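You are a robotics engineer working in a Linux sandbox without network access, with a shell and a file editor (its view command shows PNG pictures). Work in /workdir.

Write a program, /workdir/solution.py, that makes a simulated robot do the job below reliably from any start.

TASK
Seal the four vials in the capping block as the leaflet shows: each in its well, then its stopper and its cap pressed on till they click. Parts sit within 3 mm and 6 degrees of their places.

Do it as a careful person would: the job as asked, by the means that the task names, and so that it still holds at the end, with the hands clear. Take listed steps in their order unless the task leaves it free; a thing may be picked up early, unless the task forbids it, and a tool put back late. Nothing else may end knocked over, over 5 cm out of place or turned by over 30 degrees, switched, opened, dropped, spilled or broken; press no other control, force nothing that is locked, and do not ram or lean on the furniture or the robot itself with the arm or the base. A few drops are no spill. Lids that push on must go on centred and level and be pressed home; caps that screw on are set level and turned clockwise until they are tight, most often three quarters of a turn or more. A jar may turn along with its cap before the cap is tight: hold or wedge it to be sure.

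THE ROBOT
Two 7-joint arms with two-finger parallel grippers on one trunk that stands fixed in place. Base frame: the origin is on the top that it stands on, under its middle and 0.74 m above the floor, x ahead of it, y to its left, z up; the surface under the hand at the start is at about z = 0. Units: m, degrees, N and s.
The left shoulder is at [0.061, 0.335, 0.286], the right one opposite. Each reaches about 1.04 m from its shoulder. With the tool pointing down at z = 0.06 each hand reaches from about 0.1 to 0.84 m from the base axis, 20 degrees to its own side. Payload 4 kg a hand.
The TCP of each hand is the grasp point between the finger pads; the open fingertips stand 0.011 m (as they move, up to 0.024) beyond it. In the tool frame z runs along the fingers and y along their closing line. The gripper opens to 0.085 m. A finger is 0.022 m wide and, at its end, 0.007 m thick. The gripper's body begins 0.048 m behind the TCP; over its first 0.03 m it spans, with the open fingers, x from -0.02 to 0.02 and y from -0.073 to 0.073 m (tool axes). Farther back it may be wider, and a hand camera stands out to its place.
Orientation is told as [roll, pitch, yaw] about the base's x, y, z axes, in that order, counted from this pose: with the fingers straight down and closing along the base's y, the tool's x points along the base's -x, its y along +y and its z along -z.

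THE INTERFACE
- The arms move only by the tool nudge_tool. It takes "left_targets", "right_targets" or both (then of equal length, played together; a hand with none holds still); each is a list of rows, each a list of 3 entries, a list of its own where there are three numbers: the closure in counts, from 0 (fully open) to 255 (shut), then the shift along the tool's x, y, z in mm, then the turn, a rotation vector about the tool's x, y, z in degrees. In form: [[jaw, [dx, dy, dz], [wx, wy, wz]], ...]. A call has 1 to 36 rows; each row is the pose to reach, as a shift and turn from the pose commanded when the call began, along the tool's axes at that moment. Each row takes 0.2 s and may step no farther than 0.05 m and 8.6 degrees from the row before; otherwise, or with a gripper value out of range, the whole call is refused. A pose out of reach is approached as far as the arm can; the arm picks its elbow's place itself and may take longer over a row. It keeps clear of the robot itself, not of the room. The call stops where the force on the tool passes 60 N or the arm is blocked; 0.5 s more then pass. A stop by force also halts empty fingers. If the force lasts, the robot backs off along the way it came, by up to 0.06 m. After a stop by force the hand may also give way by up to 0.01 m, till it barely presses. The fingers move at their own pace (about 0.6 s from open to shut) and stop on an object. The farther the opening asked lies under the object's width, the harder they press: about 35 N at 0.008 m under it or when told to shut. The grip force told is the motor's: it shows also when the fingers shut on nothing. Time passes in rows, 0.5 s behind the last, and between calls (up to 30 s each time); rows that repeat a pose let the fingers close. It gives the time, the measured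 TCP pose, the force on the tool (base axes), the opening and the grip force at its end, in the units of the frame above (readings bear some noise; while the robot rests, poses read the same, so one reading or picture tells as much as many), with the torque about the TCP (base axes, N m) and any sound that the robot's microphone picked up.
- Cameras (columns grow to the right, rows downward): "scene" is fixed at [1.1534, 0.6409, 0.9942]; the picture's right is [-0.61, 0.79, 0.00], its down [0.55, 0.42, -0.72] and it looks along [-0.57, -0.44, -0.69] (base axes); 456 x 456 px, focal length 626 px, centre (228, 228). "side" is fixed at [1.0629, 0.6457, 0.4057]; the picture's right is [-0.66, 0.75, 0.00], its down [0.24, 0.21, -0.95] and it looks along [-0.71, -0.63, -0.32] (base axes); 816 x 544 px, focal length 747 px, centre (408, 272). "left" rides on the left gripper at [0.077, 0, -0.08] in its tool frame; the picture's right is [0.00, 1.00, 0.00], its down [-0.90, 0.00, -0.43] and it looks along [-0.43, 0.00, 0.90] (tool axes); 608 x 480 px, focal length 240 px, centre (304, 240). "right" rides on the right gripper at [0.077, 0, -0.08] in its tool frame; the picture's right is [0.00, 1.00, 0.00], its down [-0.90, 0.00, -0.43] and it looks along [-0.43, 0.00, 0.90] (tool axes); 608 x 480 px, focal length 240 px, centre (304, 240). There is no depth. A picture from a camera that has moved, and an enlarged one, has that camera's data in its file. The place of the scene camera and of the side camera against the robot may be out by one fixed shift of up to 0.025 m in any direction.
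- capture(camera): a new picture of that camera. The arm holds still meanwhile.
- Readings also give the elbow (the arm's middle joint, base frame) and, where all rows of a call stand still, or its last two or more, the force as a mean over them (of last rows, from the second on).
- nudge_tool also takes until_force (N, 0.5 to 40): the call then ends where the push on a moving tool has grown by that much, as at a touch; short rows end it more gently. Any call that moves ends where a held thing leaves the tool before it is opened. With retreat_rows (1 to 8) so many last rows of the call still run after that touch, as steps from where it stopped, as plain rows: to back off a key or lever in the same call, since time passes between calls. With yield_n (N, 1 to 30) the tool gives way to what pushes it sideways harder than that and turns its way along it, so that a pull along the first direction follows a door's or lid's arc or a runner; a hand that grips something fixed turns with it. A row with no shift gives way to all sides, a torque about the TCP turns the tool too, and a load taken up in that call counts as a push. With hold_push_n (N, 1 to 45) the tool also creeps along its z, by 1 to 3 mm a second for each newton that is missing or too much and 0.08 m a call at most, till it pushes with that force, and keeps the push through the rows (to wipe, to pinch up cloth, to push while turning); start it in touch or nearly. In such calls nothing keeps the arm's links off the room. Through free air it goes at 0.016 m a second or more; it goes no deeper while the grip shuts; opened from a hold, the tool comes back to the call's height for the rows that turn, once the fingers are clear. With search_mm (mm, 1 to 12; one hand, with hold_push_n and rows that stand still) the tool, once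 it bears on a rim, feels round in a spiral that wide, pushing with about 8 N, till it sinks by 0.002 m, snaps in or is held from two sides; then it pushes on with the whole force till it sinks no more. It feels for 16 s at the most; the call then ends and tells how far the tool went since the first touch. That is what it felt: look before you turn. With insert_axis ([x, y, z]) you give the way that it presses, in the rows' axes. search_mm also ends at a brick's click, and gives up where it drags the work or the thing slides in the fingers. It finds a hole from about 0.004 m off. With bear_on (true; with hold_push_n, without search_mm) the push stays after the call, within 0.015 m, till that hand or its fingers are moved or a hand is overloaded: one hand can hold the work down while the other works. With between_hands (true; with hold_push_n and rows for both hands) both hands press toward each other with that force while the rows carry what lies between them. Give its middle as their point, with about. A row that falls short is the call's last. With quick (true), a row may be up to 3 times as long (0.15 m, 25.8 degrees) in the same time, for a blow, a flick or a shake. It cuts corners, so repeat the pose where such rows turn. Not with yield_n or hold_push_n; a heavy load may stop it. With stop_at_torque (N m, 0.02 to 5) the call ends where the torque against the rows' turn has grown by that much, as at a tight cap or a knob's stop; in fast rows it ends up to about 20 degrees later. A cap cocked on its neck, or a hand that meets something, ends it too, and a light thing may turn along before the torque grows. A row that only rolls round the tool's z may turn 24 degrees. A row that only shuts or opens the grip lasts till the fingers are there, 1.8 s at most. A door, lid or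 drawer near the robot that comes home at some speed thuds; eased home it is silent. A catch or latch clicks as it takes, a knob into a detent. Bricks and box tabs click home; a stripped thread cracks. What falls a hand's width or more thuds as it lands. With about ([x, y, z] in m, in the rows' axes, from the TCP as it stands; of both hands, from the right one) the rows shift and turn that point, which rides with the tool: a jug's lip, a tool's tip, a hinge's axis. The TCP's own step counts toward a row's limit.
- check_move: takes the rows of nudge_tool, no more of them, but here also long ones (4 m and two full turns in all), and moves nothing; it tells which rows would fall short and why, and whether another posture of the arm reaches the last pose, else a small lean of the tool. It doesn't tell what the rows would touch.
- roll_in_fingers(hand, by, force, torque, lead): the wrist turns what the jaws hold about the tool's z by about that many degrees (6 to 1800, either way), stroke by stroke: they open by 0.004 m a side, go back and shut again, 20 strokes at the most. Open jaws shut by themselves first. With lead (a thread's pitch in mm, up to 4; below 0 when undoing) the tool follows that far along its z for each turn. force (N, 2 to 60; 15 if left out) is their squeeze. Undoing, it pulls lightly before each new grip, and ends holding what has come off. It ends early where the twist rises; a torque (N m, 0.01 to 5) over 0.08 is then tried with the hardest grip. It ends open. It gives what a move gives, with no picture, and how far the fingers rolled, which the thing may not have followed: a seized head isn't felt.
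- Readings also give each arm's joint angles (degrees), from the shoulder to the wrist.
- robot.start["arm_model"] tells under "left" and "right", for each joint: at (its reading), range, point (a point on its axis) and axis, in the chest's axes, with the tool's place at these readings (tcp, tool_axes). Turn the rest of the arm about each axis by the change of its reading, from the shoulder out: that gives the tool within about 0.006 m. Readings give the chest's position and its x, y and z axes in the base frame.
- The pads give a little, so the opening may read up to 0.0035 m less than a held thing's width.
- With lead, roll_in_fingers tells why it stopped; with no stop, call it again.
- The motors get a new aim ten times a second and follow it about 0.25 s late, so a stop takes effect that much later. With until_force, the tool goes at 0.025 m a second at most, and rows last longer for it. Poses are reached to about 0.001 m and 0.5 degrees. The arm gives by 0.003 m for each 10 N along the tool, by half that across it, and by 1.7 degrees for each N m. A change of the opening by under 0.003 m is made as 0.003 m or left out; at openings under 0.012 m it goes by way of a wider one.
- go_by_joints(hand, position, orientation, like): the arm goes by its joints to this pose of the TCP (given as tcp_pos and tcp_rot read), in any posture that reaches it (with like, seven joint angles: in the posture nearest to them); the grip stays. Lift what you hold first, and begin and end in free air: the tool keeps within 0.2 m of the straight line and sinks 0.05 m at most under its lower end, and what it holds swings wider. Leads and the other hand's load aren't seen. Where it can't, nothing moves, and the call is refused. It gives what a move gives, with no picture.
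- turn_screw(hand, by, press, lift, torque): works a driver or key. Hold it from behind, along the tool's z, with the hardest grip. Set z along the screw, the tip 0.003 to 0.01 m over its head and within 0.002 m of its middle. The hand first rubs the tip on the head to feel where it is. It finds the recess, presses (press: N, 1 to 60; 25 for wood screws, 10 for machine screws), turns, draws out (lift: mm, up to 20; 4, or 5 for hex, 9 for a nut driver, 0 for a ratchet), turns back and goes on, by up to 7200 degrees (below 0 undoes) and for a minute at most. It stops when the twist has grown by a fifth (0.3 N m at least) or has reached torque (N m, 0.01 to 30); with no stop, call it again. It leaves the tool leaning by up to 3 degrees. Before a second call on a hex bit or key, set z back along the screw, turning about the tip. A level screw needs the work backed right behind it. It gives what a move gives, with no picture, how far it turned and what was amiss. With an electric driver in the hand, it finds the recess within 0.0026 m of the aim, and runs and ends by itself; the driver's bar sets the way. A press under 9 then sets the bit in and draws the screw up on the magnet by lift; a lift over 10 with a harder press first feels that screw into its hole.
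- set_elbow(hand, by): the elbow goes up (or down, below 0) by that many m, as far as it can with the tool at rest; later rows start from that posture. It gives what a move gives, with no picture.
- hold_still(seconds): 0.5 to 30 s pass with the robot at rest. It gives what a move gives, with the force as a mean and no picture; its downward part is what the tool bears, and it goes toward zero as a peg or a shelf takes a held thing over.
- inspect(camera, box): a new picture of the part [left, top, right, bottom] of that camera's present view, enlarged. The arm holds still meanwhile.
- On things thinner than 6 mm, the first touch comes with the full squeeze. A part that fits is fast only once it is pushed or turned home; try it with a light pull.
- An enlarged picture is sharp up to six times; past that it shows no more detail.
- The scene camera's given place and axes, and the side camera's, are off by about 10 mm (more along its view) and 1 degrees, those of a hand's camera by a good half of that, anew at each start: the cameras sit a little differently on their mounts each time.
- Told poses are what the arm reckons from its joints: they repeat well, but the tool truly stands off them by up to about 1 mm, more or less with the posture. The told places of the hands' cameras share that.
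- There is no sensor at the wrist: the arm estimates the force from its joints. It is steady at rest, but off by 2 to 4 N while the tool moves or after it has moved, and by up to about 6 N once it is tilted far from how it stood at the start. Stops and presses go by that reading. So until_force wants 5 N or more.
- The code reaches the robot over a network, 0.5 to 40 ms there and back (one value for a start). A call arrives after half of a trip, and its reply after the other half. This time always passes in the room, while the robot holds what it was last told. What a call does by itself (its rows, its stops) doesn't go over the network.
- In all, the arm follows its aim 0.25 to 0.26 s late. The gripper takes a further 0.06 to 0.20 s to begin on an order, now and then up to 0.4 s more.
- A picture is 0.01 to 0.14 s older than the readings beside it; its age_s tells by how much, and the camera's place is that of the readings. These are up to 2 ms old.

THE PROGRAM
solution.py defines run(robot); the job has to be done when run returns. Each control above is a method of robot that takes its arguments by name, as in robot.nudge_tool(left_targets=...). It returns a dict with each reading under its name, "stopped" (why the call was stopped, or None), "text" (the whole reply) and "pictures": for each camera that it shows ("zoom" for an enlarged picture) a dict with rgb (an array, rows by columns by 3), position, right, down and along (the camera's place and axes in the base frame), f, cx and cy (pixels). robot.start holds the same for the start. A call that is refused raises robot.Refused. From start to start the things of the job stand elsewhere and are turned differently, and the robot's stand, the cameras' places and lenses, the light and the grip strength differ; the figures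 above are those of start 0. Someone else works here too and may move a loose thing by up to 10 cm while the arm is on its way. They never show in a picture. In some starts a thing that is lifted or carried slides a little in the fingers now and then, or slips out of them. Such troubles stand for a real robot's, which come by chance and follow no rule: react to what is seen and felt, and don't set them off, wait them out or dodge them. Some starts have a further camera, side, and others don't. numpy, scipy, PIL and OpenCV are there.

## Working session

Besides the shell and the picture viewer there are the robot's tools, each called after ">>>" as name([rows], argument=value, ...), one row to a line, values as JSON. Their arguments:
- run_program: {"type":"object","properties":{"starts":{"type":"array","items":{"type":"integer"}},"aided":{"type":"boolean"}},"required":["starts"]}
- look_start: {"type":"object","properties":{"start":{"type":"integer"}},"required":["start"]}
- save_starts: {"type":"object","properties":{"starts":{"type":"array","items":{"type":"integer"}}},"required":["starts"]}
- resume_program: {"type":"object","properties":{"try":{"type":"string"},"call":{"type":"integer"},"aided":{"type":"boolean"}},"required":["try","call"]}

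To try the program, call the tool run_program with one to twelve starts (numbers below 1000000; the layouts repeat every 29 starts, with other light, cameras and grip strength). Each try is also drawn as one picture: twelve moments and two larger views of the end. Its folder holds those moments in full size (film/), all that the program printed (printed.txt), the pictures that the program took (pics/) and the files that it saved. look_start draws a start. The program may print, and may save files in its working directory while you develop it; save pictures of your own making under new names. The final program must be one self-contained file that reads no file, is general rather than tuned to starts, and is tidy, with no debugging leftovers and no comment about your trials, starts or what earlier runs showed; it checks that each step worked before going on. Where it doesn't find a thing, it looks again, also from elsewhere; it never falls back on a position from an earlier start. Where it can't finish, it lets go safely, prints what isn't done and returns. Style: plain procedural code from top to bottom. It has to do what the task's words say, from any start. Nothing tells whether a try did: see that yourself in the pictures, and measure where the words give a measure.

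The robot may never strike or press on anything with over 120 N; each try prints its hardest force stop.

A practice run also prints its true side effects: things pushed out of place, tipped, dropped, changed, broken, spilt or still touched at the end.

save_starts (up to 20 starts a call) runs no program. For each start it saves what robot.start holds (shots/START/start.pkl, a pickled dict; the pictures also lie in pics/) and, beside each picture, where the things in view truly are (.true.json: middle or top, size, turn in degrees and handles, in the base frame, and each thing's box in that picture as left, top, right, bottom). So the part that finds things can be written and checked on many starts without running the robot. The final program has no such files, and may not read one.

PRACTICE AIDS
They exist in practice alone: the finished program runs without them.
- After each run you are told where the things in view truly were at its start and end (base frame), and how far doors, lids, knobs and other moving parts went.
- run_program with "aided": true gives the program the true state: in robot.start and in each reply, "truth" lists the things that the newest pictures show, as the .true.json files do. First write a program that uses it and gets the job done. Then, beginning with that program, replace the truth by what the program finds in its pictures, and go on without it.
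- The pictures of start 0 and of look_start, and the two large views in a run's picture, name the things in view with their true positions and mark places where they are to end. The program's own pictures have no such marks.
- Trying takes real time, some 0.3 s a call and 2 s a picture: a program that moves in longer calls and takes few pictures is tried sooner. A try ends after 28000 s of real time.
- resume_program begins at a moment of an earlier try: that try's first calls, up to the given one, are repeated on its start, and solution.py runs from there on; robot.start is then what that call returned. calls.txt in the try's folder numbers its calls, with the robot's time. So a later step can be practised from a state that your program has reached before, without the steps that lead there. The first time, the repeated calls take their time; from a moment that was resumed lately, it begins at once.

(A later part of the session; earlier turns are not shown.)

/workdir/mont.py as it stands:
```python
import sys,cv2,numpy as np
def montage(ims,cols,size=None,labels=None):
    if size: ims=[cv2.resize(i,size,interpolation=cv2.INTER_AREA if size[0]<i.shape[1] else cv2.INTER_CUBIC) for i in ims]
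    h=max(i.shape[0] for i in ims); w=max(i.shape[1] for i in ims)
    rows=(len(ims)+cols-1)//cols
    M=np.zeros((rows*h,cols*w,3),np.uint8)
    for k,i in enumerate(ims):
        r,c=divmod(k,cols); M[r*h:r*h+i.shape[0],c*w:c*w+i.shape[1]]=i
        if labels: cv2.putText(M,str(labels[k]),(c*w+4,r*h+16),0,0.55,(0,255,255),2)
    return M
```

```bash
cd /workdir && sed -n 20,205p src/d_see.py
```

```text
                axes=np.stack([picture[axis] for axis in ('right', 'down', 'along')], 1).astype(float),
                centre=np.array([picture['cx'], picture['cy']]) - 0.5)


def camera(view):
    """The place, axes and focal length of a view's camera, corrected for how it sits on its mount."""
    mount = state['mount'][view['hand']]
    return (view['place'] + view['axes'] @ mount[:3], view['axes'] @ cv2.Rodrigues(mount[3:6])[0],
            view['f'] * (1 + mount[6]))


def project(view, points):
    place, axes, f = camera(view)
    d = (points - place) @ axes
    return view['centre'] + f * d[..., :2] / np.maximum(d[..., 2:], 0.01)


def on_level(view, pixel, z):
    """Where the ray through a pixel meets a level plane."""
    place, axes, f = camera(view)
    ray = axes @ np.r_[(pixel - view['centre']) / f, 1]
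    return place[:2] + ray[:2] * (z - place[2]) / ray[2]


def in_sight(view, points):
    """Whether points lie in the picture, and not in the wedge that the gripper fills."""
    u, v = np.moveaxis((project(view, points) - view['centre']) / view['centre'], -1, 0)
    return (np.abs(u) < 0.97) & (v > -0.96) & (v < 0.17 + 0.55 * np.abs(u))


def sample(view, points):
    """The log colours that are seen at points in the room."""
    pixels = project(view, points).reshape(-1, 2).T[::-1]
    channels = [ndimage.map_coordinates(view['colours'][..., k], pixels, order=1, mode='nearest') for k in range(3)]
    return np.stack(channels, -1).reshape(points.shape)


def outline(view, circles, centre, count=48):
    """Points and outward normals of the edges that a round thing shows to a view."""
    points, normals = [], []
    for radius, z, half in circles:
        ring = centre + radius * spokes(count) + z * UP
        shown = np.sign(np.sum((camera(view)[0] - ring) * spokes(count), 1)) != -half
        points.append(ring[shown])
        normals.append(spokes(count)[shown])
    return np.concatenate(points), np.concatenate(normals)


def edge_strength(view, points, normals):
    """How strongly the colour changes across each point of an outline, from 0 to 1."""
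    across = 0.7 * normals * np.linalg.norm(points - view['place'], axis=-1, keepdims=True) / view['f']
    change = np.linalg.norm(sample(view, points + across) - sample(view, points - across), axis=-1)
    return change / (change + 0.3)


def best_shift(view, points, normals, reach, weights=None):
    """The level shift that lays an outline best on the edges in a view, and how well it then lies."""
    shift, step = np.zeros(3), min(reach / 3, 0.6 * np.linalg.norm(points[0] - view['place']) / view['f'])
    for _ in range(3):
        ticks = np.arange(-np.ceil(reach / step), np.ceil(reach / step) + 1) * step
        shifts = shift + np.stack(np.meshgrid(ticks, ticks, 0), -1).reshape(-1, 3)
        fit = np.average(edge_strength(view, points + shifts[:, None], normals), 1, weights)
        shift, reach, step = shifts[fit.argmax()], step, step / 3
    return shift[:2], fit.max()


def pinpoint(view, kind, at, reach, rest=0.0):
    """The exact [x, y] of a thing that stands at the height rest near a place, and how well its edges fit."""
    shift, fit = best_shift(view, *outline(view, LOOKS[kind]['edges'], np.r_[at, rest]), reach)
    return at + shift, fit


def round_patches(view, look):
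    """The places on the bench where a view shows a round patch of a look's size and trait."""
    place, axes, f = camera(view)
    cell, size = max(place[2], 0.2) / 220, 640
    corner = place[:2] + 0.25 * place[2] * axes[:2, 2] / np.hypot(*axes[:2, 2]) - size * cell / 2
    lens = np.array([[f, 0, view['centre'][0]], [0, f, view['centre'][1]], [0, 0, 1]])
    trait, pad = view['colours'] @ look['trait'].astype(np.float32), int(0.04 / cell) + 1
    rings = []
    for radius, z in (look['on'], *look['off']):
        plane = np.stack([[0, cell, 0], [cell, 0, 0], np.r_[corner, z] - place], 1)
        plan = cv2.warpPerspective(trait, lens @ axes.T @ plane, (size, size), borderMode=cv2.BORDER_REPLICATE,
                                   flags=cv2.INTER_LINEAR | cv2.WARP_INVERSE_MAP)
        offsets = np.rint(radius * spokes(16)[:, :2] / cell).astype(int) + pad
        rings.append([plan[i:size - 2 * pad + i, j:size - 2 * pad + j] for i, j in offsets])
    beside = np.maximum if look.get('hollow') else np.minimum
    score = sum(np.clip(on - beside(a, b), 0, 1) for on, a, b in zip(*rings)) / 16
    score = cv2.GaussianBlur(score, (0, 0), 0.0015 / cell)
    peaks = np.argwhere((score > look['least']) & (score == ndimage.maximum_filter(score, int(0.03 / cell))))
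    return corner + (peaks + pad) * cell


def has_colours(view, kind, at, rest=0.0):
    """Whether what stands at a place is coloured as a kind of thing, against a plain ground."""
    look, centre = LOOKS[kind], np.r_[at, rest]
    radius, z = look['on']
    on = sample(view, centre + z * UP + (radius if look.get('hollow') else radius - 0.002) * spokes(16))
    wide = max(circle[0] for circle in look['edges']) + 0.012
    around = np.median(sample(view, outline(view, ((wide, 0, NEAR), (wide, z, FAR)), centre, 24)[0]), 0)
    colour = np.median(on[np.argsort(on @ look['trait'])[5:]], 0)
    r, g, b = np.exp(colour)
    found = dict(red=colour @ RED, hue=(g - b) / max(r - b, 1), shade=(colour - around) @ PALE)
    return (all(look[name][0] < value < look[name][1] for name, value in found.items())
            and np.std(on @ PALE) < look['mottle'] and abs(around @ BLUE) < 0.25 and around @ PALE > 3.9)


def spot(view, kinds, sharp=0.42):
    """Sightings of things of these kinds that stand on the bench."""
    sightings = []
    for kind in kinds:
        z, found = LOOKS[kind]['edges'][0][1], []
        for at in round_patches(view, LOOKS[kind]):
            if in_sight(view, np.r_[at, z]) and has_colours(view, kind, at):
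                at, fit = pinpoint(view, kind, at, 0.012 if kind == 'amber vial' else 0.005)
                if fit > sharp and has_colours(view, kind, at) and all(np.hypot(*(at - a)) > 0.02 for a in found):
                    found.append(at)
                    blur = 0.0003 + 0.002 * np.sum((np.r_[at, z] - view['place']) ** 2) / (view['place'][2] - z)
                    pixel = project(view, np.r_[at, z])
                    sightings.append(dict(view=view, kind=kind, z=z, pixel=pixel, blur=blur, fit=fit))
    return sightings


def places_of(sightings):
    """Where each sighting puts its thing, and their weighted mean."""
    places = np.array([on_level(s['view'], s['pixel'], s['z']) for s in sightings])
    return places, np.average(places, 0, [s['blur'] ** -2 for s in sightings])


def gather(sightings, tolerance):
    """Sightings grouped by the thing that they show, the best attested first."""
    groups = []
    for sighting in sorted(sightings, key=lambda s: s['blur']):
        at = places_of([sighting])[1]
        fitting = [g for g in groups if g['kind'] == sighting['kind'] and np.hypot(*(g['at'] - at)) < tolerance
                   and all(s['view'] is not sighting['view'] for s in g['seen'])]
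        if not fitting:
            groups.append(dict(kind=sighting['kind'], at=at, seen=[]))
        group = min(fitting or groups[-1:], key=lambda g: np.hypot(*(g['at'] - at)))
        group['seen'].append(sighting)
        group['at'] = places_of(group['seen'])[1]
    return sorted(groups, key=lambda g: -sum(s['blur'] ** -0.5 for s in g['seen']))


def block_among(groups):
    """The [x, y, yaw] of the block that fits the rings best, and which group is which well's ring."""
    rings, best = [g for g in groups if g['kind'].endswith('ring')], (None, {})
    for a, b in itertools.permutations(rings, 2):
        along = (b['at'] - a['at']) / max(np.hypot(*(b['at'] - a['at'])), 1e-6)
        for offset, _ in WELLS[:2]:
            centre = a['at'] - offset * along
            wells = {index: g for index, (x, ring) in enumerate(WELLS) for g in rings[::-1]
                     if g['kind'] == ring + ' ring' and np.hypot(*(centre + x * along - g['at'])) < 0.012}
            votes, most = (sum(len(g['seen']) for g in chosen.values()) for chosen in (wells, best[1]))
            if len(wells) > 1 and votes > most:
                along, centre = np.polyfit([WELLS[index][0] for index in wells], [g['at'] for g in wells.values()], 1)
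                best = np.r_[centre, np.degrees(np.arctan2(along[1], along[0]))], wells
                along = along / np.hypot(*along)
    return best


def calibrate(hands, sightings, tolerances):
    """Find how the cameras of these hands sit, so that their views agree and the wells lie their pitch apart."""
    sightings = [s for s in sightings if s['view']['hand'] in hands and s['fit'] > LOOKS[s['kind']].get('sharp', 0)]
    for tolerance in tolerances:
        groups = gather(sightings, tolerance)
        wells = block_among(groups)[1]

        def misfit(mounts):
            state['mount'].update(zip(hands, mounts.reshape(-1, 7) * MOUNT_PLAY))
            errors = [[]]
            for group in groups:
                places, group['at'] = places_of(group['seen'])
                errors += [(place - group['at']) / s['blur'] * 2 for place, s in zip(places, group['seen'])]
            errors += [[(np.hypot(*(wells[i]['at'] - wells[j]['at'])) - abs(WELLS[i][0] - WELLS[j][0])) / 0.0003]
                       for i, j in itertools.combinations(wells, 2)]
            # A wrong sighting may be far out and must count for little, but a camera is never far off its place.
            errors = np.concatenate(errors)
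            return np.r_[mounts, 2 * np.sign(errors) * np.sqrt(np.log1p((errors / 2) ** 2))]

        start = np.concatenate([state['mount'][hand] / MOUNT_PLAY for hand in hands])
        misfit(least_squares(misfit, start, max_nfev=25).x)


def convincing(group, views):
    """Whether a thing showed in enough of the views that should have shown it, and either often or sharply."""
```

```bash
cd /workdir && sed -n 205,238p src/d_see.py; sed -n '/^def obstacles/,/^def /p;/^def posts/,/^def /p' src/b_plan.py | head -50; grep -n "^def " src/b_plan.py | cut -d: -f2 | cut -c5-60 | tr '\n' ' '; sed -n '/^def load_at/,/^def cost_in_its_turn/p' src/b_plan.py | head -120
```

```text
    """Whether a thing showed in enough of the views that should have shown it, and either often or sharply."""
    top = np.r_[group['at'], group['seen'][0]['z']]
    chances = sum(in_sight(view, top) and np.hypot(*(view['place'] - top)[:2]) < 0.45
                  and not hidden(view['place'], top, skip=top[:2]) for view in views)
    fits = sorted(s['fit'] for s in group['seen'])
    return len(fits) > max(1, 0.4 * chances) and (len(fits) > 4 or fits[-2] > LOOKS[group['kind']].get('sharp', 0))


def find_well(view, well):
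    """The middle of a well as the rings in a close view place it, or None if the block is not where it was."""
    (place, axes), balls = tool(view['hand']), load_balls(state['load'][view['hand']])
    balls = np.c_[place + balls[:, :3] @ axes.T, balls[:, 3] + 0.005]
    rings = [LOOKS[ring + ' ring'] for _, ring in WELLS]
    edges = [outline(view, ring['edges'], np.r_[well_place(index), 0]) for index, ring in enumerate(rings)]
    points, normals = np.concatenate(edges, 1)
    shown = in_sight(view, points) & ~hidden(view['place'], points, balls=balls)
    if shown.sum() < 15:
        return None
    nearness = (0.05 + np.linalg.norm(points[:, :2] - well_place(well), axis=1)) ** -2
    shift, fit = best_shift(view, points[shown], normals[shown], 0.004, nearness[shown])
    points, onto = points + np.r_[shift, 0], np.tile(np.repeat([0.002, -0.002], 48), 4)[:, None] * normals
    traits = np.repeat([ring['trait'] for ring in rings], 96, 0)
    coloured = np.sum((sample(view, points + onto) - sample(view, points - onto)) * traits, 1) > 0.5
    log('rings', shift * 1000, fit, shown.sum(), coloured[shown].mean())
    return well_place(well) + shift if fit > 0.42 and coloured[shown].mean() > 0.62 else None


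def find_top(view, kind, near):
    """The middle of a part that sits in a well near a place, or None if the view does not show it there."""
    at, fit = pinpoint(view, kind, near, 0.0015, seat_of(kind)[0] - (0.001 if stage_of(kind) else 0))
    log('top', kind, (at - near) * 1000, fit)
    return at if fit > 0.4 else None


def posts(skip=None):
    """What stands on the bench and in the wells, as (centre, radius, top), but for what stands at skip."""
    found = [(p['at'], *p['size']) for p in state['parts']]
    for index, (_, ring) in enumerate(WELLS):
        if state['done'][index]:
            found.append((well_place(index), RINGS[ring][0] - 0.0027, MOUTH_Z[ring] - 0.014))
            found.append((well_place(index), 0.018, MOUTH_Z[ring] + 0.008))
    return [p for p in found if skip is None or np.hypot(*(p[0] - skip)) > 0.012]


def hidden(eyes, points, margin=0.0, skip=None, balls=()):
turn_z(degrees) turn_y(degrees) spokes(count) frame_about(up) axes_of(pose) wrap(degrees) raised(pose, by) posture(hand, pose) to_polar(hand, pose) from_polar(hand, polar) parking(hand) other(hand) fingertip(opening) hand_balls(opening) load_balls(load) link_balls(hand, poses) gap_to_post(points, centre, radius, top) gap_to_box(points, centre, half) gap_to_rod(points, a, b, radius) gap_to_mast(points) gap_to_base(points, hand) gap_to_arm(points, hand, pose) gap_to_block(points) well_place(index) posts(skip=None) hidden(eyes, points, margin=0.0, skip=None, balls=()) hidden_from(poses, point) outside_work_area(points) survey_poses(hand, poses, opening, skip=None, load=None, risk(spare, body, things, unknown, least=0.003) line(a, b, count) route_shape(hand, start, goal, height, near, far, timing routes(hand, start, goal, opening, load=None, idle=None) foot_in_hand(kind, tilt) load_at(kind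, foot, up, place, axes) pose_with(point, offset, yaw, tilt) stations(kind, at, rest, top, yaw, tilt) descent_costs(hand, look, above, down, opening, at) approaches(hand, kind, at, rest, top, tilt, loaded) vantages(hand, point) seat_of(kind) open_for(kind, margin) failures(at, hand, tilt) transfers(part, target, well=None) stage_of(kind) kind_for(well, stage) deliveries(part) cost_in_its_turn(part, at) was_bare(at, radius) free_spots(radius) relays(part) carries(plan) lean_of(part) middle_height(kind, lean) astride(hand, kind, at, lean, grip, yaws, tilt, room) tumbles(fallen, target) def load_at(kind, foot, up, place, axes):
    """A part with its foot and its axis in the room, as the load of a tool that has closed on it."""
    return dict(kind=kind, foot=(foot - place) @ axes * [1, 0, 1], up=up @ axes, span=open_for(kind, 0), slid=0)


def pose_with(point, offset, yaw, tilt):
    """The pose that brings a point given in the tool's frame to a point in the room."""
    angles = np.stack(np.broadcast_arrays(0.0, 0.0, 0.0, yaw, tilt), -1)
    angles[..., :3] = point - axes_of(angles) @ offset
    return angles


def stations(kind, at, rest, top, yaw, tilt):
    """The poses for taking or setting down a part that rests at a height: look, above and down."""
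    foot, t = foot_in_hand(kind, tilt), np.radians(tilt)
    down = pose_with(np.r_[at, rest], foot, yaw, tilt)
    if rest and not stage_of(kind):
        # A vial is held over the tops of its neighbours, and aside so that it does not hide its well.
        aside = (0.02 + 0.1 * max(t, 0)) * np.array([np.cos(t), 0, np.sin(t)])
        return pose_with(np.r_[at, 0.13], foot + aside, yaw, tilt), raised(down, 0.13 - rest), down
    lift = top - rest + 0.012 if rest else top + 0.034 - down[..., 2].max()
    look = pose_with(np.r_[at, top], LOOK_OFFSET, yaw, tilt)
    look[..., 2] = np.maximum(look[..., 2], down[..., 2] + lift + 0.005)
    return look, raised(down, lift), down


def descent_costs(hand, look, above, down, opening, at):
    """What it costs to go down through each of several sets of stations to what stands at a place."""
    poses = np.concatenate([look, above, (above + down) / 2, down])
    cost = risk(*survey_poses(hand, poses, opening, skip=at, idle=parking(other(hand)))).reshape(4, -1).max(0)
    joints = posture(hand, poses)[0].reshape(4, -1, 6)
    sweep = np.ptp(joints, axis=0).max(-1)
    return np.where(sweep > 70, np.inf, cost + sweep / 60 + (np.abs(joints[..., 3]).max(0) / 70) ** 2)


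def approaches(hand, kind, at, rest, top, tilt, loaded):
    """The cost of each yaw for taking or setting down a part at a place, as (cost, yaw), the best first."""
    look, above, down = stations(kind, at, rest, top, YAWS, tilt)
    cost = descent_costs(hand, look, above, down, open_for(kind, 0.005 if loaded else 0.008), at)
    cost += hidden_from(look, np.r_[at, top])
    feet = look[:, :3] + axes_of(look) @ foot_in_hand(kind, tilt)
    for centre, radius, height in posts(at) if loaded else ():
        cost[gap_to_post(feet, centre, radius + PARTS[kind]['radius'], height + 0.015) < 0.01] = np.inf
    return [(cost[k], YAWS[k]) for k in np.argsort(cost) if np.isfinite(cost[k])]


def vantages(hand, point):
    """Clear poses from which a hand's camera has a point in plain sight from close by, the best first."""
    poses = np.concatenate([pose_with(point, np.array([x, 0, z]), YAWS[::2], 0)
                            for x in (0.01, 0.06, 0.11) for z in (0.11, 0.15, 0.2, 0.3)])
    eyes = poses[:, :3] + axes_of(poses) @ CAMERA_PLACE
    cost = (risk(*survey_poses(hand, poses, 0, idle=parking(other(hand))), least=0.015)
            + 10 * np.linalg.norm(eyes - point, axis=1) + 2 * hidden(eyes, point, 0.015, point[:2]))
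    cost[hidden_from(poses, point)] = np.inf
    return [poses[k] for k in np.argsort(cost) if cost[k] < 7]


def seat_of(kind):
    """The height of a part's foot in its place, and of the rim that it has to enter."""
    part = PARTS[kind]
    if part['role'] == 'vial':
        return WELL_FLOOR, BLOCK_TOP
    mouth = MOUTH_Z[part['ring']]
    return (mouth - 0.007, mouth) if part['role'] == 'stopper' else (mouth - 0.006, mouth + 0.004)


def open_for(kind, margin):
    return 2 * (PARTS[kind]['radius'] + margin)


def failures(at, hand, tilt):
    """How often a transfer from this place has gone wrong with this hand and tilt."""
    return sum(np.hypot(*(at - where)) < 0.01 and how == (hand, tilt) for where, how in state['failures'])


def transfers(part, target, well=None):
    """Ways to take a part from the bench and set it down in a well or on the bench, the best first."""
    kind, found = part['kind'], []
    on_bench = (0, PARTS[kind]['height'])
    seat = on_bench if well is None else seat_of(kind)
    for tilt, hand in itertools.product(TILTS if well is None else TILTS[:5], HANDS):
        leaning = ((tilt / 24) ** 2 + abs(tilt) / 30) * (0.5 if well is None else 1)
        if found and leaning > min(t['cost'] for t in found) + 0.5:
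            break
        takes = approaches(hand, kind, part['at'], *on_bench, tilt, False)
        puts = takes and approaches(hand, kind, target, *seat, tilt, True)
        if not puts:
            continue
        rolls = [posture(hand, stations(kind, at, 0, 0.03, np.array([y for _, y in ways]), tilt)[0])[0][:, 5]
                 for at, ways in ((part['at'], takes), (target, puts))]
        now = posture(hand, state['pose'][hand])[0][5]
        cost = (np.array(takes)[:, :1] + np.array(puts)[:, 0] + leaning
                + (np.abs(rolls[0] - now)[:, None] + np.abs(rolls[0][:, None] - rolls[1])) / 400
                + 0.5 * (hand != state['active']) + 1.5 * failures(part['at'], hand, tilt))
        for _ in range(5):
            i, j = np.unravel_index(cost.argmin(), cost.shape)
            if np.isfinite(cost[i, j]):
                found.append(dict(cost=cost[i, j], part=part, target=target, well=well, seat=seat,
                                  hand=hand, tilt=tilt, take=takes[i][1], put=puts[j][1]))
                cost[np.ix_(np.abs(rolls[0] - rolls[0][i]) < 25, np.abs(rolls[1] - rolls[1][j]) < 25)] = np.inf
    return sorted(found, key=lambda t: t['cost'])


def stage_of(kind):
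    return ROLES.index(PARTS[kind]['role'])


def kind_for(well, stage):
    return next(kind for kind, part in PARTS.items() if part['ring'] == WELLS[well][1] and stage_of(kind) == stage)


def deliveries(part):
    """Ways to bring a part straight to a well that waits for it, the best first."""
    wells = [well for well, done in enumerate(state['done']) if done < 3 and kind_for(well, done) == part['kind']]
    return sorted((t for well in wells for t in transfers(part, well_place(well), well)), key=lambda t: t['cost'])


def cost_in_its_turn(part, at):
```

```bash
cd /workdir && cmp solution.py final_v3.py && cmp solution.py runs/050_start490/solution.py && echo same && python3 - <<'E'
import glob,cv2,json
from mont import *
ims=[];labs=[]
ns=lambda s:sorted(int(f.split('/')[-1][:3]) for f in glob.glob('runs/050_start%d/pics/*.png'%s))
a=ns(481); i=a.index(148)
for n in (a[i-1],a[i],a[i+6],a[i+7],a[i+8]):
    ims.append(cv2.imread(glob.glob('runs/050_start481/pics/%03d_*.png'%n)[0])); labs.append('481/%d'%n)
fs=sorted(glob.glob('runs/050_start479/film/*.png'))
for f in [fs[k] for k in (0,5,7,9,11)]:
    ims.append(cv2.imread(f)); labs.append('479 '+f.split('/')[-1][:8])
cv2.imwrite('v/c.png',montage(ims,5,size=(320,252),labels=labs))
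E
```

```text
same
```

View /workdir/v/c.png

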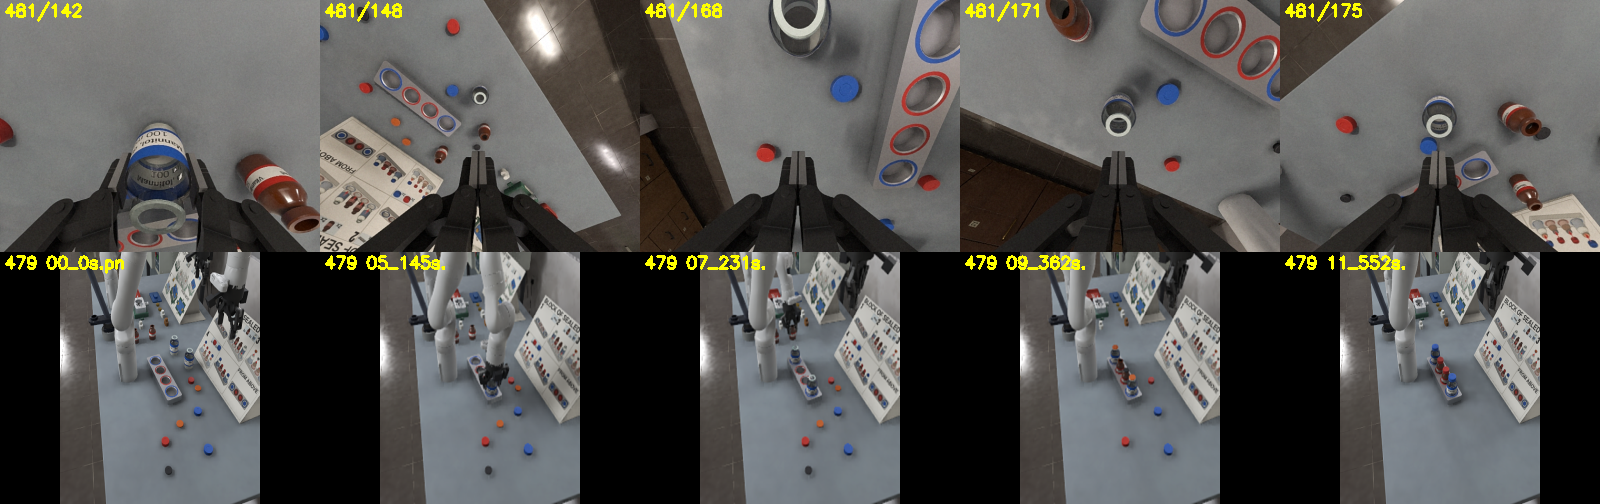

